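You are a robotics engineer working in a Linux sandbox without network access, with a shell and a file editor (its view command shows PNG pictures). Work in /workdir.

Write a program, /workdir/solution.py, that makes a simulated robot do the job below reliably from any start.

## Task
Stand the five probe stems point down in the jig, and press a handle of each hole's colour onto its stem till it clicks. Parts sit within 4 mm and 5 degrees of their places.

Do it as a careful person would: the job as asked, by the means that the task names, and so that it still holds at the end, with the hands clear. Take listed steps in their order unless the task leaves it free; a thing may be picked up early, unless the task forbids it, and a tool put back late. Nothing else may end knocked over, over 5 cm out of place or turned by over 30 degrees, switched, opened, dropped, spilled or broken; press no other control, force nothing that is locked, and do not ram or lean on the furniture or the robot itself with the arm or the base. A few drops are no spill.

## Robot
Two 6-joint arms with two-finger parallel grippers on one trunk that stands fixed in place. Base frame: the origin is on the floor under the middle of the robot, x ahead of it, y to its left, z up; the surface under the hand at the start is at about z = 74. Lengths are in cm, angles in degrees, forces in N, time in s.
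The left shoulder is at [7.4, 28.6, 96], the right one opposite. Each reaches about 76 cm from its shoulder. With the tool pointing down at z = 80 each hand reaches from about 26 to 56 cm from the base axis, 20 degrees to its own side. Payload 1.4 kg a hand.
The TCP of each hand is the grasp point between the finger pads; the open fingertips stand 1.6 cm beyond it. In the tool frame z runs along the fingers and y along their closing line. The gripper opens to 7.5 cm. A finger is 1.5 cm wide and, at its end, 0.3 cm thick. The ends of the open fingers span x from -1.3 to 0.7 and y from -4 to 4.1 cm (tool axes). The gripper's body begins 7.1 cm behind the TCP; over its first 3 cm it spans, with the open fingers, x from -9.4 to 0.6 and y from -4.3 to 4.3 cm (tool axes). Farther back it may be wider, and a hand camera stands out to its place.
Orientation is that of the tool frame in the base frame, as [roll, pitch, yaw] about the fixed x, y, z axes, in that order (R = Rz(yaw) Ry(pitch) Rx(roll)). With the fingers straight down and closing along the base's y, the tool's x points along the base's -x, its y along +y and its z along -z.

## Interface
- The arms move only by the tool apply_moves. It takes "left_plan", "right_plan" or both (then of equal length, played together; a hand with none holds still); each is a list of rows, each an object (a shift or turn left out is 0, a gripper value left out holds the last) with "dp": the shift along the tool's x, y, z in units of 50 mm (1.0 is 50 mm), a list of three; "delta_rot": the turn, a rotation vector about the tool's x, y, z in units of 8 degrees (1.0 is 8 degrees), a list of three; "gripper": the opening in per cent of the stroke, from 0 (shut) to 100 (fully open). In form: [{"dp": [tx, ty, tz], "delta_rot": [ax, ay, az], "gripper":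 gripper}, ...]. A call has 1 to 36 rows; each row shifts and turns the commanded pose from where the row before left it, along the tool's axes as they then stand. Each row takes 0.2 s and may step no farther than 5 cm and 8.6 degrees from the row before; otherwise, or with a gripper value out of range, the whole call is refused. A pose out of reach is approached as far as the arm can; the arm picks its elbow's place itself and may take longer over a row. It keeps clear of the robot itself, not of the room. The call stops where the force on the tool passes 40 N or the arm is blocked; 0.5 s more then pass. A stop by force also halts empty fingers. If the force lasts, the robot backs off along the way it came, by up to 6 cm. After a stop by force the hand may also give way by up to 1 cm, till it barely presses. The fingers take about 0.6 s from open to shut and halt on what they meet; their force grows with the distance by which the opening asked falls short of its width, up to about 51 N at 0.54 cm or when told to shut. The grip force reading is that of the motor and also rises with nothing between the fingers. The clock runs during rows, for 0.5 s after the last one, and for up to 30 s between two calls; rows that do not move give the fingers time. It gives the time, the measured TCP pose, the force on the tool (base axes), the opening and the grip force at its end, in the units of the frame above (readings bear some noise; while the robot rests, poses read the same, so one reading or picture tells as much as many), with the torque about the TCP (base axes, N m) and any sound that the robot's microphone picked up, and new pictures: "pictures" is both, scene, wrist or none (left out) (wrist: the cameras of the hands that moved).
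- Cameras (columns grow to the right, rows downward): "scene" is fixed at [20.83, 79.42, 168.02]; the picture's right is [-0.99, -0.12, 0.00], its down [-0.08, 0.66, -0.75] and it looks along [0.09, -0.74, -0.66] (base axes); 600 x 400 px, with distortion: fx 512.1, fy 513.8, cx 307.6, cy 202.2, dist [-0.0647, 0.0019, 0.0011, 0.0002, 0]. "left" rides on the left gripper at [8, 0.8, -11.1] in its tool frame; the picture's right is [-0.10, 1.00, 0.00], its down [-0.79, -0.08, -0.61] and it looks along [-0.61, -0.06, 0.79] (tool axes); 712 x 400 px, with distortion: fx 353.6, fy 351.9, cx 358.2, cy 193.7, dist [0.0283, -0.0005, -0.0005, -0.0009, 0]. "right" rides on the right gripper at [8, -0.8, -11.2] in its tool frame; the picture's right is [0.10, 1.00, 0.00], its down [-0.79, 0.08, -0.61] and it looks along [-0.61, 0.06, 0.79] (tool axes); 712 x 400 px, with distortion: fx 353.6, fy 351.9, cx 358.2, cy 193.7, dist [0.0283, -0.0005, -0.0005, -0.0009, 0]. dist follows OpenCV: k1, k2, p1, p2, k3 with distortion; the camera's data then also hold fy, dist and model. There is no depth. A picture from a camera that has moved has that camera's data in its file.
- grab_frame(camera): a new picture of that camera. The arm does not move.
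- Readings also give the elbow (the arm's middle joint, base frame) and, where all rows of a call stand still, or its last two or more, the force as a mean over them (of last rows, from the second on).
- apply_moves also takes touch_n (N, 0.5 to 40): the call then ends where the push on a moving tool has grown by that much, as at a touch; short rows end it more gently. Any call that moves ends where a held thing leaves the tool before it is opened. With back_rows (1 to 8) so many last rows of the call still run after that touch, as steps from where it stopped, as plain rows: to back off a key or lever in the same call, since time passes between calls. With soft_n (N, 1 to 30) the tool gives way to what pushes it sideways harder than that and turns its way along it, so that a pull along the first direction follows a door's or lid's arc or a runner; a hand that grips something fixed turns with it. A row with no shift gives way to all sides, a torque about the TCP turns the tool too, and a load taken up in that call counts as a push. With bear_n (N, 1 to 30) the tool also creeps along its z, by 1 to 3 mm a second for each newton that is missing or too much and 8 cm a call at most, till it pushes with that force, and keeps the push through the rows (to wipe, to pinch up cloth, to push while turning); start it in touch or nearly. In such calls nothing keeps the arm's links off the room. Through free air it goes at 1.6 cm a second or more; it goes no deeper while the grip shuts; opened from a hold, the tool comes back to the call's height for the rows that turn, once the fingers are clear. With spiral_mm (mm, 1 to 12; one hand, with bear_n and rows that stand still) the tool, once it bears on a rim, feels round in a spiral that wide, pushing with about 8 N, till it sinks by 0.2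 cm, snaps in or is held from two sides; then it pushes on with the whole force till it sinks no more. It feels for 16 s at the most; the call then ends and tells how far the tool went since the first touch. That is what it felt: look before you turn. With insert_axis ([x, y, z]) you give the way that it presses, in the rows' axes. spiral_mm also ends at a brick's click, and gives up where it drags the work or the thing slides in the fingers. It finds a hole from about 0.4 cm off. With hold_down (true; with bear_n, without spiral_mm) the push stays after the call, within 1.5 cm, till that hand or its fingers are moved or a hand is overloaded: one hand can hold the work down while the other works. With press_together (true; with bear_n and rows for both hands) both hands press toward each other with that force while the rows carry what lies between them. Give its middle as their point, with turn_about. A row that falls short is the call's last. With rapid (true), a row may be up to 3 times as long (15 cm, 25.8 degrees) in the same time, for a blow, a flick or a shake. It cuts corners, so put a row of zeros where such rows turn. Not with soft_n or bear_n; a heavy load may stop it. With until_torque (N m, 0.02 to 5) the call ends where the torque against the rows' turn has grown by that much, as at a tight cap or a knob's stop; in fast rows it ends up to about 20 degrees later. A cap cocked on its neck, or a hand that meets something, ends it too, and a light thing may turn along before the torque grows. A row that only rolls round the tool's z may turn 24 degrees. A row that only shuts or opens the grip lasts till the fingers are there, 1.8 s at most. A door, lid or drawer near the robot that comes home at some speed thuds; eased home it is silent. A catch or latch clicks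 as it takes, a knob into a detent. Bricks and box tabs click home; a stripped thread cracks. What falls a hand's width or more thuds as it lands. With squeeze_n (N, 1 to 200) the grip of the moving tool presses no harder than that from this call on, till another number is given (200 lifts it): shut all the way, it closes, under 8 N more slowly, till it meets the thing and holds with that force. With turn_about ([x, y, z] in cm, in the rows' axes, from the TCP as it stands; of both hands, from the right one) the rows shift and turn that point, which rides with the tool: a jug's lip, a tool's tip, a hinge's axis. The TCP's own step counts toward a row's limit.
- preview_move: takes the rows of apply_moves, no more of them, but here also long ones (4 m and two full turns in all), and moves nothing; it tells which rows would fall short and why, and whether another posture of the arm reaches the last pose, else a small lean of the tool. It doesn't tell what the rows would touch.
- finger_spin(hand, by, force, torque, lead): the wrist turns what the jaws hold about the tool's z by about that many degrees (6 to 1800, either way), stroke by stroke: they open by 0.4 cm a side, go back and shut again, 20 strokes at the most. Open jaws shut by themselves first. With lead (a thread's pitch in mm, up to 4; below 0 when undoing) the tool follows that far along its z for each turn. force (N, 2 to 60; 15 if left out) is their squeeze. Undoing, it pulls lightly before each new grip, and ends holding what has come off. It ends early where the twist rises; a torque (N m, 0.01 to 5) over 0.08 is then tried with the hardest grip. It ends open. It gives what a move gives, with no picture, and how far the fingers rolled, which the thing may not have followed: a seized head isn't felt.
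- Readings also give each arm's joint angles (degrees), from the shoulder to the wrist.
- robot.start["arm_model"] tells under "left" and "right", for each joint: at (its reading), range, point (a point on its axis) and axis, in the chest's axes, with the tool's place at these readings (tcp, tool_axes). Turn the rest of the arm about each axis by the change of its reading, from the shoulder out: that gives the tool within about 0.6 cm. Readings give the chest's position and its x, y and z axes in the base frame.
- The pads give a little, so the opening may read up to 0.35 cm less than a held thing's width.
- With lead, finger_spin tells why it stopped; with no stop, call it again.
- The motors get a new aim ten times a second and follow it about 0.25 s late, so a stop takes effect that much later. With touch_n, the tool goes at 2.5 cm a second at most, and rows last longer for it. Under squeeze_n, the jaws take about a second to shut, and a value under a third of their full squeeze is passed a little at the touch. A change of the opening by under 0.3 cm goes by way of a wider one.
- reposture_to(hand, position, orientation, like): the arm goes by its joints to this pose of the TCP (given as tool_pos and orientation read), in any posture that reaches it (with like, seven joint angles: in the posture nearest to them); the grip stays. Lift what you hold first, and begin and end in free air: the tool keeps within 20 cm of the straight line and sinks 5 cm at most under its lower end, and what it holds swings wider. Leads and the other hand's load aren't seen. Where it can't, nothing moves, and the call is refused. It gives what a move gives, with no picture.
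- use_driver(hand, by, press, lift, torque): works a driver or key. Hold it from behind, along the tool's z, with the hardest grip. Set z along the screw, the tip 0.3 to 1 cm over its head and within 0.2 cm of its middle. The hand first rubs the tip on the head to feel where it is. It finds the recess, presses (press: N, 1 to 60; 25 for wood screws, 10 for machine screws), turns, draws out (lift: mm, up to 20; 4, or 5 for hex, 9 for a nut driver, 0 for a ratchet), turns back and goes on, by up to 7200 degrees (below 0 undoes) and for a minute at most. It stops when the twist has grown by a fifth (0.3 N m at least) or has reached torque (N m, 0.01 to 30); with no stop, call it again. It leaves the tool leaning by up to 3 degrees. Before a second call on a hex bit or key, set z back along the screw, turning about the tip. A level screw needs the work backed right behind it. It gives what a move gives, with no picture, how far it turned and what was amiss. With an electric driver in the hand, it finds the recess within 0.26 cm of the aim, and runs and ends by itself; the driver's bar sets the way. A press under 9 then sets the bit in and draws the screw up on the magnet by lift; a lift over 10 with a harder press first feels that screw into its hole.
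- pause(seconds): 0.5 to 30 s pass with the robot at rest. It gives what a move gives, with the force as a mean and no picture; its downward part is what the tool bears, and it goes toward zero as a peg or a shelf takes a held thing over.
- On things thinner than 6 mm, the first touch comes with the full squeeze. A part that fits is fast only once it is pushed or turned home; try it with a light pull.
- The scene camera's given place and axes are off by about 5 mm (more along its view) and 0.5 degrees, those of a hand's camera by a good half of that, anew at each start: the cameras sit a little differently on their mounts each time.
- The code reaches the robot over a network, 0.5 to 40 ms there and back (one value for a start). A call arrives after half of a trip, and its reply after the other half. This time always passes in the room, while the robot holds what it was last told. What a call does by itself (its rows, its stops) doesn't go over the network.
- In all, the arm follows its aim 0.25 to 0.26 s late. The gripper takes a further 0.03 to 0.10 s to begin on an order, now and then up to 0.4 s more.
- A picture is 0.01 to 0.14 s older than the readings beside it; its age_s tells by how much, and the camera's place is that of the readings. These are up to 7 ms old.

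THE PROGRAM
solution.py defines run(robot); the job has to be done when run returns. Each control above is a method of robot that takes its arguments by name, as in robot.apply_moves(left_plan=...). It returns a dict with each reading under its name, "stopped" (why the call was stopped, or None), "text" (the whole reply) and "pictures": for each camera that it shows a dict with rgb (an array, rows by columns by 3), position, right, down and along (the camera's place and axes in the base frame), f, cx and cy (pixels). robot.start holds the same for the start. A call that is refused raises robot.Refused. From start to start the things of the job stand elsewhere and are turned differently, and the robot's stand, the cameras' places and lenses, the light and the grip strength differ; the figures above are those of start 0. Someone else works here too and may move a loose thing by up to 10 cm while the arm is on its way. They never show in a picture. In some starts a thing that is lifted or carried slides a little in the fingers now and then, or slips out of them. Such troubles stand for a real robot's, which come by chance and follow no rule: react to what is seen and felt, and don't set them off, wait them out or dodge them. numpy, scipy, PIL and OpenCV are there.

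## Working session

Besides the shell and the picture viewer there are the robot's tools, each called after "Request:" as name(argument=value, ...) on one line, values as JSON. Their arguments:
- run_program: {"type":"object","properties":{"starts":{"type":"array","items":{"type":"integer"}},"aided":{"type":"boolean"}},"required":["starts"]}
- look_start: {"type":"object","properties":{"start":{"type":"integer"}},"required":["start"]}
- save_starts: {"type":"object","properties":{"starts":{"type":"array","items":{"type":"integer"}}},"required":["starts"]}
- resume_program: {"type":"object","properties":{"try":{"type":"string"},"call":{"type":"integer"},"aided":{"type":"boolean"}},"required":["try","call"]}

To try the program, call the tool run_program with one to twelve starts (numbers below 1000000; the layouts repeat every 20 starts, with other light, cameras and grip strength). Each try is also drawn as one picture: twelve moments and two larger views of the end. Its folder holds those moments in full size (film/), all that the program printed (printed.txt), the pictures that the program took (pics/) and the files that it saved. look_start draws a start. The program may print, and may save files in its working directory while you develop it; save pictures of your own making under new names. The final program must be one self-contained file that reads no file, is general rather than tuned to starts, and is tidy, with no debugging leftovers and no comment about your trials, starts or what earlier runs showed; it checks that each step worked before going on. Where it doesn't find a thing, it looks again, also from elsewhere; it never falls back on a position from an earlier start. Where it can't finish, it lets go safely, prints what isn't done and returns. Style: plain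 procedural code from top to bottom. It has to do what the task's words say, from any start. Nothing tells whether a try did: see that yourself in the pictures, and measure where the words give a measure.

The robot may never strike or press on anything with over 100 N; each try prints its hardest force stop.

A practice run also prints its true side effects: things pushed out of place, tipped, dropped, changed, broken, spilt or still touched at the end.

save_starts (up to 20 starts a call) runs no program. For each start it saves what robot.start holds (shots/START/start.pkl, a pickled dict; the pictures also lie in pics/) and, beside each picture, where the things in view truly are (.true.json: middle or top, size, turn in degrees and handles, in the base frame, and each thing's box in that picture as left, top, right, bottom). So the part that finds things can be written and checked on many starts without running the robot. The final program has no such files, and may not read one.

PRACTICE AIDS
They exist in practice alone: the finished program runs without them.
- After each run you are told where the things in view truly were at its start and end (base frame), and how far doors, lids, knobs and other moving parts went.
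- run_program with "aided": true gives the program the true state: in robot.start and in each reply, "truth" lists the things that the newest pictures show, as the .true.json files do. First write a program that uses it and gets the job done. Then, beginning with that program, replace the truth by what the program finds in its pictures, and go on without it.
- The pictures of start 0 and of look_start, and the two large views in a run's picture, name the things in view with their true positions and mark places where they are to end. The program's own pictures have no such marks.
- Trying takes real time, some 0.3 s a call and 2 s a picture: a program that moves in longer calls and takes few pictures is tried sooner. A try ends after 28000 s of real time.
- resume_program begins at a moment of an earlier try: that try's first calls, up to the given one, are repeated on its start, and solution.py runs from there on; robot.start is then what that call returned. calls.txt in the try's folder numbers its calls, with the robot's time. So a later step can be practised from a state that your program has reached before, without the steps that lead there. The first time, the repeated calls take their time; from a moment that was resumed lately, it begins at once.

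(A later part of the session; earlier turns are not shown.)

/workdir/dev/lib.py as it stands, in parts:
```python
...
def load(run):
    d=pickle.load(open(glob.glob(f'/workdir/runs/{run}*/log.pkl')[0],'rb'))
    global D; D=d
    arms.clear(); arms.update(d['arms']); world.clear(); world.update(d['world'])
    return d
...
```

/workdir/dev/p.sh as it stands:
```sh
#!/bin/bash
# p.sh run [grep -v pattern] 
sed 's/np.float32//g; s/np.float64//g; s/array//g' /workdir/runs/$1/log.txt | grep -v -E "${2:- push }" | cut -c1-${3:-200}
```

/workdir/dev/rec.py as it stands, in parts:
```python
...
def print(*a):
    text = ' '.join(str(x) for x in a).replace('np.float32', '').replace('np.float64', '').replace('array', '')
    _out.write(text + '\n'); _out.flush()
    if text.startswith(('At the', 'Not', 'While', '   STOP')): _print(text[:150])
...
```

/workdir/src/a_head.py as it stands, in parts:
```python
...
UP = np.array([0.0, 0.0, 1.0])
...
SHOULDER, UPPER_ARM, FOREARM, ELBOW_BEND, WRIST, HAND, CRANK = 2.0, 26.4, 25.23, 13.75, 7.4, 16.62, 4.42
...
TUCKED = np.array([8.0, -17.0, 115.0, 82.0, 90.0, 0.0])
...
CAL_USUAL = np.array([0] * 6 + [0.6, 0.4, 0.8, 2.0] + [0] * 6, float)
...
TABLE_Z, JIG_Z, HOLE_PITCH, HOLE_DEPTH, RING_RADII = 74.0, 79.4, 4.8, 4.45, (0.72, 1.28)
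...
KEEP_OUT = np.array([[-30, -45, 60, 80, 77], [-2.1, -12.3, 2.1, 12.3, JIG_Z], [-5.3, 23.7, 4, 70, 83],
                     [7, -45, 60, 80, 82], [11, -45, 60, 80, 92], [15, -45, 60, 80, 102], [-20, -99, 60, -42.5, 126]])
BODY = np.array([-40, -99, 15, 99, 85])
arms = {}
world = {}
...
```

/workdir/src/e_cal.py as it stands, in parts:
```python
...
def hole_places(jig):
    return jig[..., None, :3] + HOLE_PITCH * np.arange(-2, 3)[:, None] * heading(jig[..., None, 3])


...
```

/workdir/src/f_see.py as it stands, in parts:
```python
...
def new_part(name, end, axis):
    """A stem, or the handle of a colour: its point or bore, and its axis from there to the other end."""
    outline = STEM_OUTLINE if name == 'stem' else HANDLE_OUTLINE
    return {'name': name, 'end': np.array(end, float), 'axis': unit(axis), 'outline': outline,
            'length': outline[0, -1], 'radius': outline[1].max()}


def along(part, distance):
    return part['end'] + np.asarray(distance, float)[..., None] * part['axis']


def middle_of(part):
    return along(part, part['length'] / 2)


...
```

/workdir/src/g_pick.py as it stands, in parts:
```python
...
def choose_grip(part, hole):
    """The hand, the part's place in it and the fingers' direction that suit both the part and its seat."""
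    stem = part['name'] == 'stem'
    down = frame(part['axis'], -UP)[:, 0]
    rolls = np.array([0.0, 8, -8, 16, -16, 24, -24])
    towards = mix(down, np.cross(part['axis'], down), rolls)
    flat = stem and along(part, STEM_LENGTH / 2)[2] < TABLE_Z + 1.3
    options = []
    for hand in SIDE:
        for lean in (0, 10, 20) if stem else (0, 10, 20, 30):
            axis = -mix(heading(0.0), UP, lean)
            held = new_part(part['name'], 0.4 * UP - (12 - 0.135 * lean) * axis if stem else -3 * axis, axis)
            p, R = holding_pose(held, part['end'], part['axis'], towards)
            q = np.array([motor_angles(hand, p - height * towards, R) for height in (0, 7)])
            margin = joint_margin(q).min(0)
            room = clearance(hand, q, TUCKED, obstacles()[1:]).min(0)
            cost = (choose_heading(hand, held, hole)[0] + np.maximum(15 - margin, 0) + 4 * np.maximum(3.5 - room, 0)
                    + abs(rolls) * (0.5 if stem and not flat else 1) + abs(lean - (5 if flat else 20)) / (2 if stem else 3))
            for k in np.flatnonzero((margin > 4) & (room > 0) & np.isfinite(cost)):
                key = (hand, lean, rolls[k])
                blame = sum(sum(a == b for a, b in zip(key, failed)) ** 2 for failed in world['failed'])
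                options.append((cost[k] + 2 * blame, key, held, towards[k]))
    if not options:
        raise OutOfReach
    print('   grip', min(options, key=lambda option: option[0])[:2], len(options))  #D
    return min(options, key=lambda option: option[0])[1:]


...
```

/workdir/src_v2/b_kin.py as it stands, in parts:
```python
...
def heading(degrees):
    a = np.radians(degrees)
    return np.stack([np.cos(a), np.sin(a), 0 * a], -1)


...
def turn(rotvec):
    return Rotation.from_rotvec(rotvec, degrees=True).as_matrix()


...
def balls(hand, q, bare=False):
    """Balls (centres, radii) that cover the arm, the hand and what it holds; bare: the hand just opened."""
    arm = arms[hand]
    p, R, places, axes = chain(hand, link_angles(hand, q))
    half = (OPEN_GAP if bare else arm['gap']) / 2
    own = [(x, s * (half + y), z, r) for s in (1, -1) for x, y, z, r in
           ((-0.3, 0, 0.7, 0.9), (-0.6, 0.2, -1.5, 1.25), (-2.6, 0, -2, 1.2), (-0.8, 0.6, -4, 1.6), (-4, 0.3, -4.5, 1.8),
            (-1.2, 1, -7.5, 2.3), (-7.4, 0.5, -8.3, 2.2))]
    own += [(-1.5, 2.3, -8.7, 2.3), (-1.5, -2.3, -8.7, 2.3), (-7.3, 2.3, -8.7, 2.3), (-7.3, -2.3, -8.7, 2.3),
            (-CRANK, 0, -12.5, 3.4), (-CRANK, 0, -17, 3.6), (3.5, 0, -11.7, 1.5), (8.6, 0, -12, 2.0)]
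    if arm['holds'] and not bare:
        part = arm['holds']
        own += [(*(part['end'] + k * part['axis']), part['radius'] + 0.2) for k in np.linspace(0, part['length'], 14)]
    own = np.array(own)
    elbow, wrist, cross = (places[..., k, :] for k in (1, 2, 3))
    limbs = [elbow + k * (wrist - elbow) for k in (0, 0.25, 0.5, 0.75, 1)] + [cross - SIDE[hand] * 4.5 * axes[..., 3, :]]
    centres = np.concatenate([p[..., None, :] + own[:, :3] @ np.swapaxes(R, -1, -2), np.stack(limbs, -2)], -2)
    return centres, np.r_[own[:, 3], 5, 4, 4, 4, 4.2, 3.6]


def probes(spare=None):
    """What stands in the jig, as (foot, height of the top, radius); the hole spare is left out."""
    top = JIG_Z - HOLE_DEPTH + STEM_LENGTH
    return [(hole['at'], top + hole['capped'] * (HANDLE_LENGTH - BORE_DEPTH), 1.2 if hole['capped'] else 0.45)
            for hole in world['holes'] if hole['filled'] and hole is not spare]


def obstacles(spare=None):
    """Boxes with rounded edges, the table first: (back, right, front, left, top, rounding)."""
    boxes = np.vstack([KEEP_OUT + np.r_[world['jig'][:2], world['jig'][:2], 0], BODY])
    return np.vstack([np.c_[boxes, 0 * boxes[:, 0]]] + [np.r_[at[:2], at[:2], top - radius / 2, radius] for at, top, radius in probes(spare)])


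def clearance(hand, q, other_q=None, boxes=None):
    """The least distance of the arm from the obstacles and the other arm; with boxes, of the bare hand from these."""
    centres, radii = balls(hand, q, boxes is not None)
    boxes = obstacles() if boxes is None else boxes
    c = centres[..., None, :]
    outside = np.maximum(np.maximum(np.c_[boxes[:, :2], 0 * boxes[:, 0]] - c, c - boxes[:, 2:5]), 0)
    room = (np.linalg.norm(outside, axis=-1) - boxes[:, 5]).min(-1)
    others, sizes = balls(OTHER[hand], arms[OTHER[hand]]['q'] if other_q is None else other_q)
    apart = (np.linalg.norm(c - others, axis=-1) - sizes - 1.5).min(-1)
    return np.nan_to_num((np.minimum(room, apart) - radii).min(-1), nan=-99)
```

```bash
cd /workdir && cat dev/t15.py; grep -h " down " runs/024*/log.txt | awk '{$1=$1};1' | cut -c1-70 | paste - - ; dev/p.sh 024_start7 XXX 90 | sed -n '/== stem red/,/== black black/p' | grep -E " push |PUSHED" | head -50
```

```text
from lib import *
import io, contextlib, time
load('018')
L=pickle.load(open('lay.pkl','rb'))
for a in arms.values(): a.update(cal=CAL_USUAL.copy(),holds=None,gap=3.0,q=TUCKED,aim=TUCKED)
world['failed']=[]
def quiet(f,*a):
    b=io.StringIO()
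    with contextlib.redirect_stdout(b): r=f(*a)
    return r,b.getvalue().strip()
for k,l in L.items():
    js=[j for j in l['jig'] if j[0]=='scene'] or l['jig']
    if not js: print(k,'no jig'); continue
    jig=js[0][1]; world['jig']=np.r_[jig,JIG_Z,90]
    world['holes']=[dict(colour=c,at=at,filled=False,capped=False) for c,at in zip(('black','blue','green','yellow','red'),hole_places(world['jig']))]
    print(k,jig)
    def part_of(t,name):
        ax=heading(np.float64(t['yaw'])); ax=ax*np.sign(ax[1]); p=new_part(name,t['centre'],ax); p['end']=along(p,-p['length']/2); return p
    stems=[part_of(t,'stem') for t in l['things'] if t['name']=='probe stem']
    jobs=[(s,h) for s,h in zip(stems,world['holes'])]+[(part_of(t,h['colour']),h) for h in world['holes'] for t in l['things'] if t['name']==h['colour']+' handle']
    for part,hole in jobs:
        if part['name']=='stem' and len(sys.argv)>1: continue
        if part['name']!='stem':
            for h in world['holes']: h['filled']=True
        try:
            (key,held,toward),txt=quiet(choose_grip,part,hole); hand=key[0]
            cost,ang=choose_heading(hand,held,hole); mouth,depth=seat_of(hole)
            p,R=holding_pose(held,mouth,UP,heading(ang)); posts=motor_angles(hand,p+np.outer((2,4.5,-depth),UP),R)
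            arms[hand]['holds']=held
            heights = np.arange(0, 24, 1.5) if part['name'] == 'stem' else np.r_[-9:10:1.5, -1, 0.5, 1, 2]
            _,t2=quiet(watching_postures,OTHER[hand],hole,mouth+np.outer(heights,UP),ang-90*SIDE[hand],posts)
            print('   %-6s'%part['name'],middle_of(part)[:2],key[0],key[1],key[2],'c%.0f'%float(txt.split('(')[2].split(')')[0]),'psi',ang,'c%.0f'%cost,t2[6:70])
        except Stuck as e: print('   ',part['name'],middle_of(part),e)
        for a in arms.values(): a['holds']=None
        hole['filled' if part['name']=='stem' else 'capped']=True
down 75 [0.02 0.04 0.05] [-0.9 0.1 3. ]	down 113 [0.02 0.05 0.13] [ 0.6 -0.4 2.9]
down 151 [ 0.06 -0.08 -0.11] [-1.2 1.4 2.2]	down 190 [-0.02 -0.04 -0.05] [-0.4 -0.2 3.6]
down 234 [-0.1 0.03 0.11] [-0.2 0.6 3.3]	down 276 [-0.03 0.01 -0.27] [-0.4 -0.2 5.3]
down 320 [-0.02 0.03 -0.35] [0. 2.4 6.2]	down 365 [ 0.17 0.05 -0.37] [-2.2 -0.9 4.5]
down 409 [-0.03 0.04 -1.07] [-1.2 -1.1 8.3]	down 452 [-0.07 0.04 -0.2 ] [-0.3 -1.2 4.5]
down 69 [0.09 0.13 0.03] [-1.1 0.1 2.9]	down 108 [-0.04 -0.03 -0.04] [-0.6 -0.9 2.8]
down 146 [ 0.06 0.08 -0.01] [ 0.1 -0.9 2. ]	down 186 [-0.09 -0.05 0.22] [-4.9 -4.1 2.3]
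down 228 [-0.15 0.12 0.05] [ 0. -1.6 2.8]	down 271 [ 0.09 -0.11 -0.72] [-3.1 -4.1 4.6]
down 312 [ 0.13 -0.11 -0.84] [-3.6 -6.1 6.1]	down 357 [ 0.09 -0.13 -0.81] [-6.6 -6.7 3.5]
down 400 [ 0.36 -0.02 -0.72] [-5.5 -6.1 4.7]	down 453 [ 0.16 0.03 -0.64] [-3.3 -2.4 4.9]
down 75 [-0.1 -0.15 0.06] [-0.8 0. 2.6]	down 114 [0.01 0.13 0.05] [1.4 0. 2.5]
down 160 [ 0. -0.02 0.07] [1. 1. 2.2]	down 206 [0.03 0.03 0.03] [ 0.1 -0.3 2.1]
down 255 [ 0.08 -0.22 -0.15] [-5.4 -2.7 1.9]	down 382 [ 0.42 -0.24 -0.6 ] [-4.6 2.4 6.2]
down 426 [ 0.49 -0.09 -0.66] [-1.8 2.1 7.8]	down 476 [ 1.26 -2.52 -3.39] [-8. 4.1 11.4]
down 501 [ 0.58 -0.74 -0.82] [-13.7 6.3 8.9]	down 544 [ 0.29 -0.03 -0.71] [-5.3 3.4 7.4]
down 588 [ 0.38 -0.21 -0.79] [-6.9 4.4 5.3]	down 69 [-0.02 -0.14 0.1 ] [-5.8 -6.7 1.7]
down 108 [-0.03 -0.02 -0.12] [-4.5 -5.4 2.3]	down 173 [ 0.08 -0.14 0.04] [-4.5 -7.7 2.6]
down 214 [-0.08 -0.26 -0.17] [-7. -7.8 2.4]	down 254 [-0.08 -0.24 -0.23] [-6.8 -8.2 2.2]
down 295 [ 0.69 -0.02 -0.61] [-2.6 0.7 8.8]	down 339 [ 0.9 0.08 -0.51] [-2.1 1.4 13. ]
down 383 [ 1.75 0.22 -4.6 ] [-3.5 -1.3 7. ]	down 408 [ 0.33 -0.26 -0.61] [-10.3 1.4 14.6]
down 443 [ 0.94 -0.66 -0.34] [-3.5 3.3 16.7]	down 481 [ 0.75 -0.11 -0.3 ] [-4.2 2.4 12.2]
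      push 270 deep -0.67 force 0.0 off [-0.02  0.06] tilt [ 0.05 -0.16] lead [-0.49  1.23
      push 271 deep -0.16 force 0.0 off [0.01 0.05] tilt [ 0.07 -0.1 ] lead [-0.51  1.29  
      push 272 deep 0.43 force 0.0 off [ 0.02 -0.02] tilt [ 0.06 -0.01] lead [-0.51  1.27 
      push 273 deep 0.45 force 0.0 off [ 0.07 -0.06] tilt [-0.23 -0.08] lead [-0.53  1.99 
      push 274 deep 0.48 force 1.0 off [ 0.1  -0.08] tilt [-0.38  0.01] lead [-0.5   2.33 
      push 275 deep 0.47 force 2.0 off [ 0.1  -0.09] tilt [-0.4   0.09] lead [-0.47  2.71 
      push 276 deep 0.47 force 2.0 off [ 0.1 -0.1] tilt [-0.4   0.09] lead [-0.48  2.66  0
   PUSHED stem nudge [0. 0. 0.] deep 0.47 False
      push 286 deep -0.40 force 0.0 off [-0.15 -0.04] tilt [0.32 0.35] lead [-0.39  1.18  
      push 287 deep 0.04 force 0.0 off [0.04 0.07] tilt [-0.13  0.13] lead [-0.48  1.23  0
      push 288 deep 0.30 force 0.0 off [0.15 0.06] tilt [-0.65 -0.24] lead [-0.54  1.48  0
      push 289 deep 0.31 force 0.0 off [0.19 0.11] tilt [-0.67 -0.29] lead [-0.61  1.95 -0
      push 290 deep 0.29 force 1.0 off [0.24 0.11] tilt [-0.62 -0.52] lead [-0.55  2.07 -0
      push 291 deep 0.30 force 2.0 off [0.22 0.07] tilt [-0.36 -0.31] lead [-0.5   2.17 -0
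      push 292 deep 0.34 force 2.0 off [0.2  0.07] tilt [-0.3  -0.31] lead [-0.43  1.89  0
   PUSHED stem nudge [0. 0. 0.] deep 0.34 False
      push 302 deep -0.56 force 0.0 off [-0.1   0.16] tilt [-0.19 -0.3 ] lead [-0.33  1.25
      push 303 deep -0.11 force 0.0 off [-0.08  0.16] tilt [-0.1   0.09] lead [-0.47  1.37
      push 304 deep 0.26 force 0.0 off [0.06 0.18] tilt [-0.17 -0.11] lead [-0.5   1.45  0
      push 305 deep 0.33 force 0.0 off [0.3  0.34] tilt [-0.9  -0.79] lead [-0.51  1.65  0
      push 306 deep 0.34 force 1.0 off [0.3 0.3] tilt [-0.88 -0.92] lead [-0.52  1.6   0.6
      push 307 deep 0.37 force 2.0 off [0.3  0.25] tilt [-0.87 -0.87] lead [-0.54  1.56  0
      push 308 deep 0.34 force 2.0 off [0.3  0.27] tilt [-0.66 -0.87] lead [-0.53  1.09  0
   PUSHED stem nudge [0.29 0.08 0.  ] deep 0.34 False
      push 318 deep -0.57 force 0.0 off [-0.03 -0.04] tilt [0.22 0.08] lead [ 0.11  1.17  
      push 319 deep 0.02 force 0.0 off [-0.03 -0.01] tilt [0.15 0.01] lead [ 0.16  1.25  0
      push 320 deep 0.28 force 0.0 off [0.09 0.17] tilt [-0.45 -0.31] lead [ 0.02  1.45  0
      push 321 deep 0.31 force 0.0 off [0.25 0.32] tilt [-1.05 -0.89] lead [-0.32  1.76  0
      push 322 deep 0.33 force 1.0 off [0.27 0.29] tilt [-1.08 -0.79] lead [-0.44  1.68  0
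      push 323 deep 0.31 force 2.0 off [0.3  0.29] tilt [-1.12 -0.7 ] lead [-0.47  1.62 -0
      push 324 deep 0.30 force 2.0 off [0.3  0.22] tilt [-0.42 -0.27] lead [-0.41  1.13  0
   PUSHED stem nudge [-0.29 -0.08  0.  ] deep 0.30 False
      push 339 deep -0.49 force 0.0 off [-0.36  0.06] tilt [0.41 0.49] lead [-0.    1.14 -
      push 340 deep -0.16 force 0.0 off [-0.03  0.32] tilt [-0.35 -0.26] lead [-0.3   1.26
      push 341 deep 0.41 force 0.0 off [-0.12  0.19] tilt [-0.01  0.07] lead [-0.53  1.26 
      push 342 deep 0.46 force 0.0 off [0.21 0.29] tilt [-0.68 -0.57] lead [-0.61  1.54  0
      push 343 deep 0.49 force 1.0 off [0.22 0.25] tilt [-0.68 -0.53] lead [-0.69  1.5   0
      push 344 deep 0.55 force 2.0 off [0.22 0.16] tilt [-0.66 -0.5 ] lead [-0.7   1.55  0
      push 345 deep 0.48 force 2.0 off [0.28 0.18] tilt [-0.67 -0.61] lead [-0.68  1.18  0
   PUSHED stem nudge [-0.09  0.34  0.  ] deep 0.48 False
      push 355 deep -0.50 force 0.0 off [-0.22  0.13] tilt [0.02 0.21] lead [-0.39  1.29  
      push 356 deep -0.03 force 0.0 off [-0.07  0.24] tilt [-0.13  0.07] lead [-0.67  1.27
      push 357 deep 0.61 force 0.0 off [ 0.01 -0.1 ] tilt [0.11 0.21] lead [-0.62  1.25  0
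      push 358 deep 0.75 force 0.0 off [0.12 0.09] tilt [-0.21 -0.31] lead [-0.51  1.73  0
      push 359 deep 0.78 force 1.0 off [0.11 0.08] tilt [-0.28 -0.37] lead [-0.42  2.02  0
      push 360 deep 0.86 force 2.0 off [0.07 0.02] tilt [-0.28 -0.26] lead [-0.41  2.37  0
      push 361 deep 1.60 force 3.0 off [-0.19 -0.08] tilt [ 0.56 -0.05] lead [-0.4   2.12 
      push 362 deep 2.59 force 2.0 off [-0.21 -0.05] tilt [0.76 0.05] lead [-0.33  1.9   0
      push 363 deep 3.52 force 2.0 off [-0.3   0.04] tilt [0.87 0.16] lead [-0.37  1.77  0
      push 364 deep 4.28 force 2.0 off [-0.22  0.03] tilt [0.46 0.14] lead [-0.38  1.82  0
```

```bash
cd /workdir && cp -r src src_v3 && python3 - <<'E'
import re
def sub(f,a,b):
    s=open(f).read(); assert s.count(a)==1,(f,a,s.count(a)); open(f,'w').write(s.replace(a,b))
sub('src/b_kin.py',"""    own += [(-1.5, 2.3, -8.7, 2.3), (-1.5, -2.3, -8.7, 2.3), (-7.3, 2.3, -8.7, 2.3), (-7.3, -2.3, -8.7, 2.3),
            (-CRANK, 0, -12.5, 3.4), (-CRANK, 0, -17, 3.6), (3.5, 0, -11.7, 1.5), (8.6, 0, -12, 2.0)]
""","""    own += [(x, y, -8.4, 1.75) for x in np.linspace(-8.6, -0.2, 5) for y in (3.2, -3.2)]
    own += [(-CRANK, 0, -12.5, 3.4), (-CRANK, 0, -17, 3.6), (3.5, 0, -11.7, 1.5), (8.6, 0, -12, 2.0)]
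""")
sub('src/b_kin.py',"""def obstacles(spare=None):
    \"\"\"Boxes with rounded edges, the table first: (back, right, front, left, top, rounding).\"\"\"
    boxes = np.vstack([KEEP_OUT + np.r_[world['jig'][:2], world['jig'][:2], 0], BODY])
    return np.vstack([np.c_[boxes, 0 * boxes[:, 0]]] + [np.r_[at[:2], at[:2], top - radius / 2, radius] for at, top, radius in probes(spare)])
""","""def from_jig(points):
    \"\"\"Points as seen from the table under the jig's middle, with y along its row of holes.\"\"\"
    return (points - np.r_[world['jig'][:2], 0]) @ turn((world['jig'][3] - 90) * UP)


def obstacles(spare=None):
    \"\"\"Boxes with rounded edges around the jig, the table first: (back, right, front, left, top, rounding).\"\"\"
    boxes = np.vstack([KEEP_OUT, BODY - np.r_[world['jig'][:2], world['jig'][:2], 0]])
    poles = [np.r_[np.tile(from_jig(at)[:2], 2), top - radius / 2, radius] for at, top, radius in probes(spare)]
    return np.vstack([np.c_[boxes, 0 * boxes[:, 0]], *poles])
""")
sub('src/b_kin.py',"""    c = centres[..., None, :]
    outside""","""    c = from_jig(centres)[..., None, :]
    outside""")
sub('src/b_kin.py',"apart = (np.linalg.norm(c - others, axis=-1)","apart = (np.linalg.norm(centres[..., None, :] - others, axis=-1)")
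sub('src/g_pick.py',"rolls = np.array([0.0, 8, -8, 16, -16, 24, -24])","rolls = np.arange(-30.0, 31, 6)")
sub('src/g_pick.py',"0.4 * UP - (12 - 0.135 * lean) * axis if stem else -3 * axis, axis)","0.35 * UP - (12 - 0.135 * lean if stem else 3) * axis, axis)")
sub('src/g_pick.py',"np.maximum(15 - margin, 0) + 4 * np.maximum(3.5 - room, 0)\n","np.maximum(15 - margin, 0) + 3 * np.maximum(3.5 - room, 0) ** 2\n")
sub('src/g_pick.py',"options.append((cost[k] + 2 * blame, key, held, towards[k]))","options.append((cost[k] + 2 * blame, key, held, towards[k]))\n                world.setdefault('rooms', {})[key] = room[k]  #D")
sub('src/g_pick.py',"print('   grip', min(options, key=lambda option: option[0])[:2], len(options))","print('   grip', min(options, key=lambda option: option[0])[:2], len(options), 'room %.1f' % world['rooms'][min(options, key=lambda option: option[0])[1]])")
E
cat > dev/t15.py <<'E'
from lib import *
import io, contextlib, time
load('024_start1')
L=pickle.load(open('lay.pkl','rb'))
for a in arms.values(): a.update(cal=CAL_USUAL.copy(),holds=None,gap=3.0,q=TUCKED,aim=TUCKED)
world['failed']=[]
def quiet(f,*a):
    b=io.StringIO()
    with contextlib.redirect_stdout(b): r=f(*a)
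    return r,b.getvalue().strip()
for k,l in L.items():
    js=[j for j in l['jig'] if j[0]=='scene'] or l['jig']
    if not js: print(k,'no jig'); continue
    jig=js[0][1]; world['jig']=np.r_[jig,JIG_Z,90]
    world['holes']=[dict(colour=c,at=at,filled=False,capped=False) for c,at in zip(('black','blue','green','yellow','red'),hole_places(world['jig']))]
    def part_of(t,name):
        ax=heading(np.float64(t['yaw'])); ax=ax*np.sign(ax[1]); p=new_part(name,t['centre'],ax); p['end']=along(p,-p['length']/2); return p
    stems=[part_of(t,'stem') for t in l['things'] if t['name']=='probe stem']
    jobs=[(s,h) for s,h in zip(stems,world['holes'])]+[(part_of(t,h['colour']),h) for h in world['holes'] for t in l['things'] if t['name']==h['colour']+' handle']
    out=[]
    for part,hole in jobs:
        if part['name']!='stem':
            for h in world['holes']: h['filled']=True
        try:
            (key,held,toward),txt=quiet(choose_grip,part,hole); hand=key[0]
            out.append('%s %s%d/%+d r%.1f'%(part['name'][:3],key[0][0],key[1],key[2],world['rooms'][key]))
        except (Stuck,OutOfReach) as e: out.append(part['name']+' XXXX')
        hole['filled' if part['name']=='stem' else 'capped']=True
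    print(k,jig,' | '.join(out))
E
cd dev && time python3 t15.py
```

```text
0 [47.7 -9.6] ste r20/+0 r3.5 | ste r20/+0 r7.1 | ste r20/+0 r10.1 | ste r20/+0 r5.6 | ste r20/-6 r3.4 | bla r10/+0 r4.8 | blu r20/+0 r3.7 | gre r0/-12 r2.1 | yel r10/+0 r5.6 | red r0/+0 r3.5
1 [ 47.5 -10.6] ste r20/+0 r4.9 | ste r20/+0 r8.4 | ste r20/+0 r7.5 | ste r20/+0 r4.2 | ste r20/-6 r1.3 | bla r0/+0 r2.5 | blu l30/+0 r7.3 | gre l0/+0 r0.8 | yel l30/+0 r4.4 | red r0/-18 r2.0
2 [53.1 -5.4] ste r20/+0 r8.6 | ste r20/+0 r12.2 | ste r20/+0 r9.7 | ste r20/+0 r6.1 | ste r20/-6 r3.9 | bla r10/+0 r7.8 | blu r10/+0 r10.0 | gre r10/-12 r3.1 | yel r10/+0 r11.2 | red r0/+0 r4.1
3 [ 53.8 -19.6] ste r20/+0 r8.7 | ste r20/+0 r12.3 | ste r20/+0 r10.7 | ste r20/+0 r7.4 | ste r20/+0 r3.9 | bla r0/+0 r7.0 | blu r10/+0 r6.2 | gre r0/-12 r1.7 | yel r10/+0 r6.6 | red r0/+0 r3.4
4 [52.7 -4.5] ste r20/+0 r11.2 | ste r20/+0 r10.3 | ste r20/+0 r6.4 | ste r20/-6 r3.8 | ste r20/-18 r2.5 | bla l20/+0 r2.4 | blu l20/+0 r9.5 | gre l0/+0 r1.5 | yel l20/+0 r6.0 | red l0/+0 r1.5
5 [47.9  0.2] ste r20/+0 r6.0 | ste r20/+0 r9.6 | ste r20/+0 r7.5 | ste r20/+0 r3.4 | ste r20/-12 r2.4 | bla l20/+0 r5.3 | blu l30/+0 r7.0 | gre l20/+0 r0.8 | yel l20/+0 r7.6 | red l20/+0 r3.6
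6 [ 52.9 -10.9] ste r20/+0 r9.7 | ste r20/+0 r12.8 | ste r20/+0 r9.3 | ste r20/+0 r5.3 | ste r20/-6 r2.5 | bla r10/+0 r7.3 | blu r20/+0 r6.2 | gre r0/-6 r2.1 | yel r10/+0 r9.3 | red r0/+0 r4.3
7 [52.6 -8. ] ste r20/+0 r8.6 | ste r20/+0 r12.2 | ste r20/+0 r9.1 | ste r20/+0 r5.4 | ste r20/-6 r3.3 | bla l20/+0 r3.9 | blu l20/+0 r8.0 | gre l0/-18 r2.0 | yel l20/+0 r6.2 | red l20/-6 r2.0
8 [53.3  5.8] ste r20/-6 r6.4 | ste r10/+0 r9.9 | ste r20/-12 r8.6 | ste r20/-18 r6.6 | ste r20/-24 r3.1 | bla l20/+0 r4.4 | blu l20/+0 r10.3 | gre l0/+0 r0.6 | yel l20/+0 r7.3 | red l0/+0 r1.9
9 [53.  -4.3] ste r20/+0 r9.9 | ste r20/+0 r12.6 | ste r20/+0 r9.2 | ste r20/+0 r4.8 | ste r20/-6 r2.6 | bla l20/+0 r2.6 | blu l20/+0 r6.9 | gre l0/-12 r1.7 | yel l20/+0 r4.0 | red l20/+0 r3.0
10 [ 54.  -11.4] ste r20/+0 r9.7 | ste r20/+0 r13.3 | ste r20/+0 r9.2 | ste r20/+0 r5.6 | ste r20/-6 r3.5 | bla r10/+0 r7.1 | blu r10/+0 r10.8 | gre l20/+0 r2.2 | yel r10/+0 r9.7 | red l20/+0 r4.4
11 no jig
12 [48.8 -5.1] ste r20/+0 r3.0 | ste r20/+0 r6.6 | ste r20/+0 r10.2 | ste r20/+0 r7.7 | ste r20/+0 r4.0 | bla l20/+0 r2.7 | blu l20/+0 r7.4 | gre l20/+0 r1.7 | yel l20/+0 r5.2 | red l10/+0 r3.4
13 [50.5  0.1] ste r20/+0 r11.3 | ste r20/+0 r8.4 | ste r20/+0 r5.0 | ste r20/-12 r3.1 | ste r20/-30 r1.0 | bla l10/+0 r2.8 | blu l20/+0 r6.7 | gre l20/-6 r0.3 | yel l20/+0 r3.6 | red l20/+0 r2.3
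14 [47.6  1.2] ste r20/+0 r2.7 | ste r20/+0 r6.0 | ste r20/+0 r9.2 | ste r20/+0 r6.4 | ste r20/+0 r3.0 | bla l30/+0 r5.2 | blu l30/+0 r5.0 | gre l20/+0 r2.6 | yel l30/+0 r7.9 | red l20/+0 r3.4
15 [47.6 -3.5] ste r20/+0 r4.8 | ste r20/+0 r8.4 | ste r20/+0 r8.1 | ste r20/+0 r4.4 | ste r20/-12 r3.4 | bla r0/+0 r5.4 | blu r20/+0 r2.8 | gre r0/-12 r3.9 | yel r10/+0 r3.9 | red r0/-6 r5.2
16 [53.3 -6.1] ste r20/+0 r11.2 | ste r20/+0 r11.7 | ste r20/+0 r8.2 | ste r20/+0 r4.7 | ste r20/-12 r2.8 | bla l10/+0 r2.7 | blu l20/+0 r7.7 | gre l10/+0 r1.2 | yel l20/+0 r4.3 | red l10/+0 r2.6
17 [ 53.5 -17.1] ste r20/+0 r9.7 | ste r20/+0 r11.8 | ste r20/+0 r8.4 | ste r20/+0 r5.2 | ste r20/+0 r1.9 | bla r0/+0 r3.5 | blu r10/+0 r10.0 | gre r0/-6 r0.1 | yel r10/+0 r6.6 | red r0/-12 r2.1
18 [52.8  5.3] ste r20/+0 r12.7 | ste r20/+0 r9.7 | ste r20/-6 r6.9 | ste r20/-6 r3.5 | ste r20/-18 r1.2 | bla l20/+0 r6.8 | blu l30/+18 r8.3 | gre l10/+0 r1.7 | yel l30/+0 r9.1 | red l20/+0 r3.5
19 [ 53.1 -15.6] ste r20/+0 r9.9 | ste r20/+0 r11.9 | ste r20/+0 r7.6 | ste r20/+0 r4.4 | ste r20/-6 r2.1 | bla r10/+0 r5.9 | blu r20/+0 r10.3 | gre r0/+0 r1.9 | yel r20/+0 r9.2 | red r0/+0 r3.6
real	0m15.318s
user	0m15.220s
sys	0m0.252s
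```

```bash
cd /workdir && python3 - <<'E'
def sub(f,a,b):
    s=open(f).read(); assert s.count(a)==1,(f,a,s.count(a)); open(f,'w').write(s.replace(a,b))
sub('dev/t15.py',"""    js=[j for j in l['jig'] if j[0]=='scene'] or l['jig']
    if not js: print(k,'no jig'); continue
    jig=js[0][1]; world""","""    off={'red':(22.7,-24.95),'blue':(14.1,-24.95),'yellow':(18.4,-28.95),'green':(9.8,-28.95)}
    js=[np.array(t['centre'][:2])+off[t['name'].split()[0]] for t in l['things'] if 'plug' in t['name']]
    if not js: print(k,'no jig',[j[1] for j in l['jig']]); continue
    jig=js[0]; world""")
sub('dev/t15.py',"p['end']=along(p,-p['length']/2); return p","p['end']=along(p,-p['length']/2)+[float(sys.argv[1])*(name!='stem'),0,0]; return p")
sub('dev/t15.py',"out.append('%s %s%d/%+d r%.1f'%(part['name'][:3],key[0][0],key[1],key[2],world['rooms'][key]))","out.append('%s %s%d/%+d r%.1f'%(part['name'][:3],key[0][0],key[1],key[2],world['rooms'][key])+(' %s'%(middle_of(part)[:2]-jig) if part['name']=='green' else ''))")
sub('src/g_pick.py',"else (0, 10, 20, 30):","else (-10, 0, 10, 20, 30):")
E
cd dev; python3 t15.py 0;  python3 t15.py 1.5 | cut -d'|' -f6-
```

```text
0 [ 47.9  -10.05] ste r20/+0 r3.5 | ste r20/+0 r7.1 | ste r20/+0 r10.4 | ste r20/+0 r5.8 | ste r20/-6 r3.6 | bla r10/+0 r4.8 | blu r20/+0 r3.7 | gre r0/-12 r2.1 [-8.5  16.45] | yel r10/+0 r5.6 | red r0/+0 r3.5
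1 [ 47.9  -10.05] ste r20/+0 r4.9 | ste r20/+0 r8.4 | ste r20/+0 r7.9 | ste r20/+0 r4.5 | ste r20/-6 r1.7 | bla l20/+0 r1.9 | blu l30/+0 r7.3 | gre l0/+0 r1.3 [-7.5  13.75] | yel l30/+0 r4.7 | red r0/+0 r0.9
2 [52.9  -5.05] ste r20/+0 r8.6 | ste r20/+0 r12.2 | ste r20/+0 r9.4 | ste r20/+0 r5.8 | ste r20/-6 r3.6 | bla r10/+0 r7.6 | blu r10/+0 r10.0 | gre r10/-12 r2.9 [-8.4   2.65] | yel r10/+0 r11.0 | red r0/+0 r3.9
3 [ 52.9  -10.05] ste r20/+0 r8.7 | ste r20/+0 r12.3 | ste r20/+0 r9.9 | ste r20/+0 r6.5 | ste r20/-6 r3.4 | bla r0/+0 r6.5 | blu r10/+0 r6.2 | gre r0/-18 r2.6 [-9.1  14.15] | yel r10/+0 r6.6 | red r0/+0 r3.0
4 [52.9  -5.05] ste r20/+0 r11.2 | ste r20/+0 r10.5 | ste r20/+0 r6.7 | ste r20/-6 r3.9 | ste r20/-18 r2.7 | bla l20/+0 r2.6 | blu l20/+0 r9.6 | gre l0/+0 r1.1 [-7.3  13.55] | yel l20/+0 r6.2 | red l0/+0 r1.2
5 [47.9  -0.05] ste r20/+0 r6.0 | ste r20/+0 r9.6 | ste r20/+0 r7.5 | ste r20/+0 r3.4 | ste r20/-12 r2.4 | bla l20/+0 r5.1 | blu l30/+0 r7.0 | gre l20/+0 r0.8 [-7.5   7.55] | yel l20/+0 r7.5 | red l20/+0 r3.8
6 [ 52.9  -10.05] ste r20/+0 r9.7 | ste r20/+0 r12.8 | ste r20/+0 r9.3 | ste r20/+0 r5.0 | ste r20/-6 r2.7 | bla r10/+0 r7.5 | blu r20/+0 r6.2 | gre r0/-6 r2.7 [-9.2  11.85] | yel r10/+0 r9.3 | red r0/+0 r4.8
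7 [52.9  -5.05] ste r20/+0 r8.6 | ste r20/+0 r12.2 | ste r20/+0 r9.2 | ste r20/+0 r5.6 | ste r20/-6 r3.5 | bla l20/+0 r2.8 | blu l20/+0 r10.1 | gre l0/-24 r2.7 [-7.7   2.75] | yel l20/+0 r6.5 | red l0/-6 r2.6
8 [52.9   4.95] ste r20/-6 r6.4 | ste r10/+0 r9.9 | ste r20/-12 r8.6 | ste r20/-18 r6.2 | ste r20/-24 r2.7 | bla l20/+0 r4.0 | blu l20/+0 r10.0 | gre l0/-30 r2.4 [-8.7  15.05] | yel l20/+0 r7.0 | red l0/-6 r2.2
9 [52.9  -5.05] ste r20/+0 r9.9 | ste r20/+0 r12.5 | ste r20/+0 r9.1 | ste r20/+0 r4.9 | ste r20/-6 r2.6 | bla l10/+0 r2.9 | blu l20/+0 r6.7 | gre l0/-12 r1.7 [-7.5   9.65] | yel l20/+0 r3.6 | red l20/+0 r2.5
10 [52.9  -9.95] ste r20/+0 r9.7 | ste r20/+0 r12.5 | ste r20/+0 r7.9 | ste r20/+0 r4.5 | ste r20/-12 r3.3 | bla r10/+0 r7.6 | blu r10/+0 r10.8 | gre r0/-6 r2.5 [-8.2   6.25] | yel r10/+0 r9.7 | red l20/+0 r3.2
11 [52.9   4.95] ste r20/+0 r9.7 | ste r20/+0 r11.4 | ste r20/+0 r8.1 | ste r20/+0 r4.6 | ste r20/-6 r1.6 | bla l20/+0 r4.1 | blu l20/+0 r10.3 | gre l20/-6 r1.3 [-6.9   9.35] | yel l20/+0 r7.1 | red l10/+0 r3.4
12 [47.9  -5.05] ste r20/+0 r3.0 | ste r20/+0 r6.6 | ste r20/+0 r10.1 | ste r20/+0 r6.8 | ste r20/+0 r3.1 | bla l10/+0 r3.1 | blu l20/+0 r7.4 | gre l20/+0 r1.1 [-8.8  10.15] | yel l20/+0 r4.3 | red l10/+0 r3.4
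13 [52.9  -0.05] ste r20/+0 r11.3 | ste r20/+0 r10.8 | ste r20/+0 r7.3 | ste r20/+0 r2.9 | ste r20/-12 r2.2 | bla l20/+0 r3.0 | blu l20/+0 r8.7 | gre l20/+0 r1.9 [-8.7   9.95] | yel l20/+0 r5.8 | red l10/+0 r3.2
14 [47.9  -0.05] ste r20/+0 r2.7 | ste r20/+0 r6.0 | ste r20/+0 r9.2 | ste r20/+0 r6.5 | ste r20/+0 r3.2 | bla l30/+0 r4.8 | blu l30/+0 r5.0 | gre l10/+0 r2.4 [-8.9  10.15] | yel l30/+0 r7.7 | red l20/+0 r2.6
15 [47.9  -5.05] ste r20/+0 r4.8 | ste r20/+0 r8.4 | ste r20/+0 r8.7 | ste r20/+0 r4.7 | ste r20/-6 r2.6 | bla r0/+0 r5.4 | blu r20/+0 r2.8 | gre r0/-12 r3.5 [-8.5  16.25] | yel r10/+0 r3.9 | red r0/-6 r5.2
16 [52.9  -5.05] ste r20/+0 r11.2 | ste r20/+0 r11.3 | ste r20/+0 r7.8 | ste r20/+0 r4.4 | ste r20/-12 r2.4 | bla l10/+0 r3.3 | blu l20/+0 r7.4 | gre l0/-12 r1.7 [-7.4   9.55] | yel l20/+0 r4.2 | red l20/+0 r2.6
17 [ 52.9  -15.05] ste r20/+0 r9.7 | ste r20/+0 r11.3 | ste r20/+0 r7.9 | ste r20/+0 r4.6 | ste r20/-6 r1.6 | bla r0/+0 r3.5 | blu r10/+0 r9.6 | gre r0/-6 r1.6 [-7.1  13.05] | yel r10/+0 r6.1 | red r0/+0 r1.4
18 [52.9   4.95] ste r20/+0 r12.7 | ste r20/+0 r9.8 | ste r20/-6 r7.0 | ste r20/-6 r3.6 | ste r20/-18 r1.3 | bla l20/+0 r6.7 | blu r-10/+0 r4.1 | gre l10/+0 r1.7 [-7.4  10.25] | yel l30/+0 r9.1 | red l20/+0 r3.3
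19 [ 52.9  -14.95] ste r20/+0 r9.9 | ste r20/+0 r11.5 | ste r20/+0 r7.4 | ste r20/+0 r4.1 | ste r20/-6 r1.9 | bla r10/+0 r6.0 | blu r20/+0 r10.3 | gre r0/+0 r2.5 [-8.3  11.45] | yel r20/+0 r9.0 | red r10/+0 r2.8
 bla r10/+0 r5.3 | blu r20/+0 r3.9 | gre r0/-24 r2.6 [-7.   16.45] | yel r10/+0 r5.7 | red r0/+0 r2.2
 bla r0/-6 r2.6 | blu l30/+0 r6.4 | gre l0/+0 r0.7 [-6.   13.75] | yel l20/+0 r3.9 | red l0/+0 r0.9
 bla r0/+0 r6.1 | blu r10/+0 r10.4 | gre r0/-12 r1.9 [-6.9   2.65] | yel r10/+0 r9.5 | red r0/+0 r2.3
 bla r0/+0 r5.1 | blu r10/+0 r6.5 | gre r0/-24 r2.1 [-7.6  14.15] | yel r0/+0 r8.7 | red r0/-6 r2.7
 bla l0/+0 r2.4 | blu l20/+0 r8.3 | gre l0/-6 r1.0 [-5.8  13.55] | yel l20/+0 r4.7 | red l0/+0 r0.9
 bla l20/+0 r4.4 | blu l20/+0 r8.2 | gre l0/-18 r1.5 [-6.    7.55] | yel l20/+0 r6.3 | red l20/+0 r2.8
 bla r10/+0 r6.1 | blu r20/+0 r6.4 | gre r0/-6 r2.2 [-7.7  11.85] | yel r10/+0 r9.6 | red r0/+0 r3.7
 bla r0/+0 r4.3 | blu l20/+0 r8.6 | gre l0/-30 r1.8 [-6.2   2.75] | yel l20/+0 r5.0 | red l0/-12 r2.9
 bla l20/+0 r2.5 | blu l20/+0 r8.7 | gre l0/-6 r0.2 [-7.2  15.05] | yel l20/+0 r5.9 | red l0/-18 r2.6
 bla l10/+0 r2.5 | blu l20/+0 r5.2 | gre l0/-24 r1.3 [-6.    9.65] | yel l10/+0 r3.2 | red l10/+0 r2.2
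 bla r10/+0 r6.4 | blu r10/+0 r11.0 | gre r0/-12 r1.6 [-6.7   6.25] | yel r10/+0 r8.6 | red r0/+0 r3.1
 bla l20/+0 r3.1 | blu l20/+0 r9.0 | gre l20/-18 r0.7 [-5.4   9.35] | yel l20/+0 r5.7 | red l20/+0 r2.3
 bla l0/+0 r4.0 | blu l20/+0 r5.9 | gre l0/-12 r1.5 [-7.3  10.15] | yel l20/+0 r2.9 | red l10/+0 r2.6
 bla l10/+0 r3.0 | blu l20/+0 r7.5 | gre l20/+0 r0.7 [-7.2   9.95] | yel l20/+0 r4.4 | red l10/+0 r3.2
 bla l20/+0 r4.3 | blu l30/+0 r6.5 | gre l20/+0 r1.3 [-7.4  10.15] | yel l30/+0 r6.5 | red l10/+0 r2.7
 bla r0/+0 r5.8 | blu r20/+0 r3.4 | gre r0/-12 r2.2 [-7.   16.25] | yel r10/+0 r3.9 | red r0/-6 r4.2
 bla l10/+0 r2.7 | blu l20/+0 r5.9 | gre l0/-24 r1.4 [-5.9   9.55] | yel l20/+0 r2.9 | red l20/+0 r1.9
 bla r0/+0 r2.4 | blu r10/+0 r8.1 | gre r0/-12 r1.1 [-5.6  13.05] | yel r10/+0 r4.6 | red r0/+0 r1.3
 bla l20/+0 r5.4 | blu r-10/+0 r4.6 | gre l20/+0 r0.4 [-5.9  10.25] | yel l30/+0 r7.9 | red l20/+0 r2.3
 bla r10/+0 r4.7 | blu r20/+0 r10.7 | gre r0/-6 r1.6 [-6.8  11.45] | yel r20/+0 r7.6 | red r0/+0 r3.2
```

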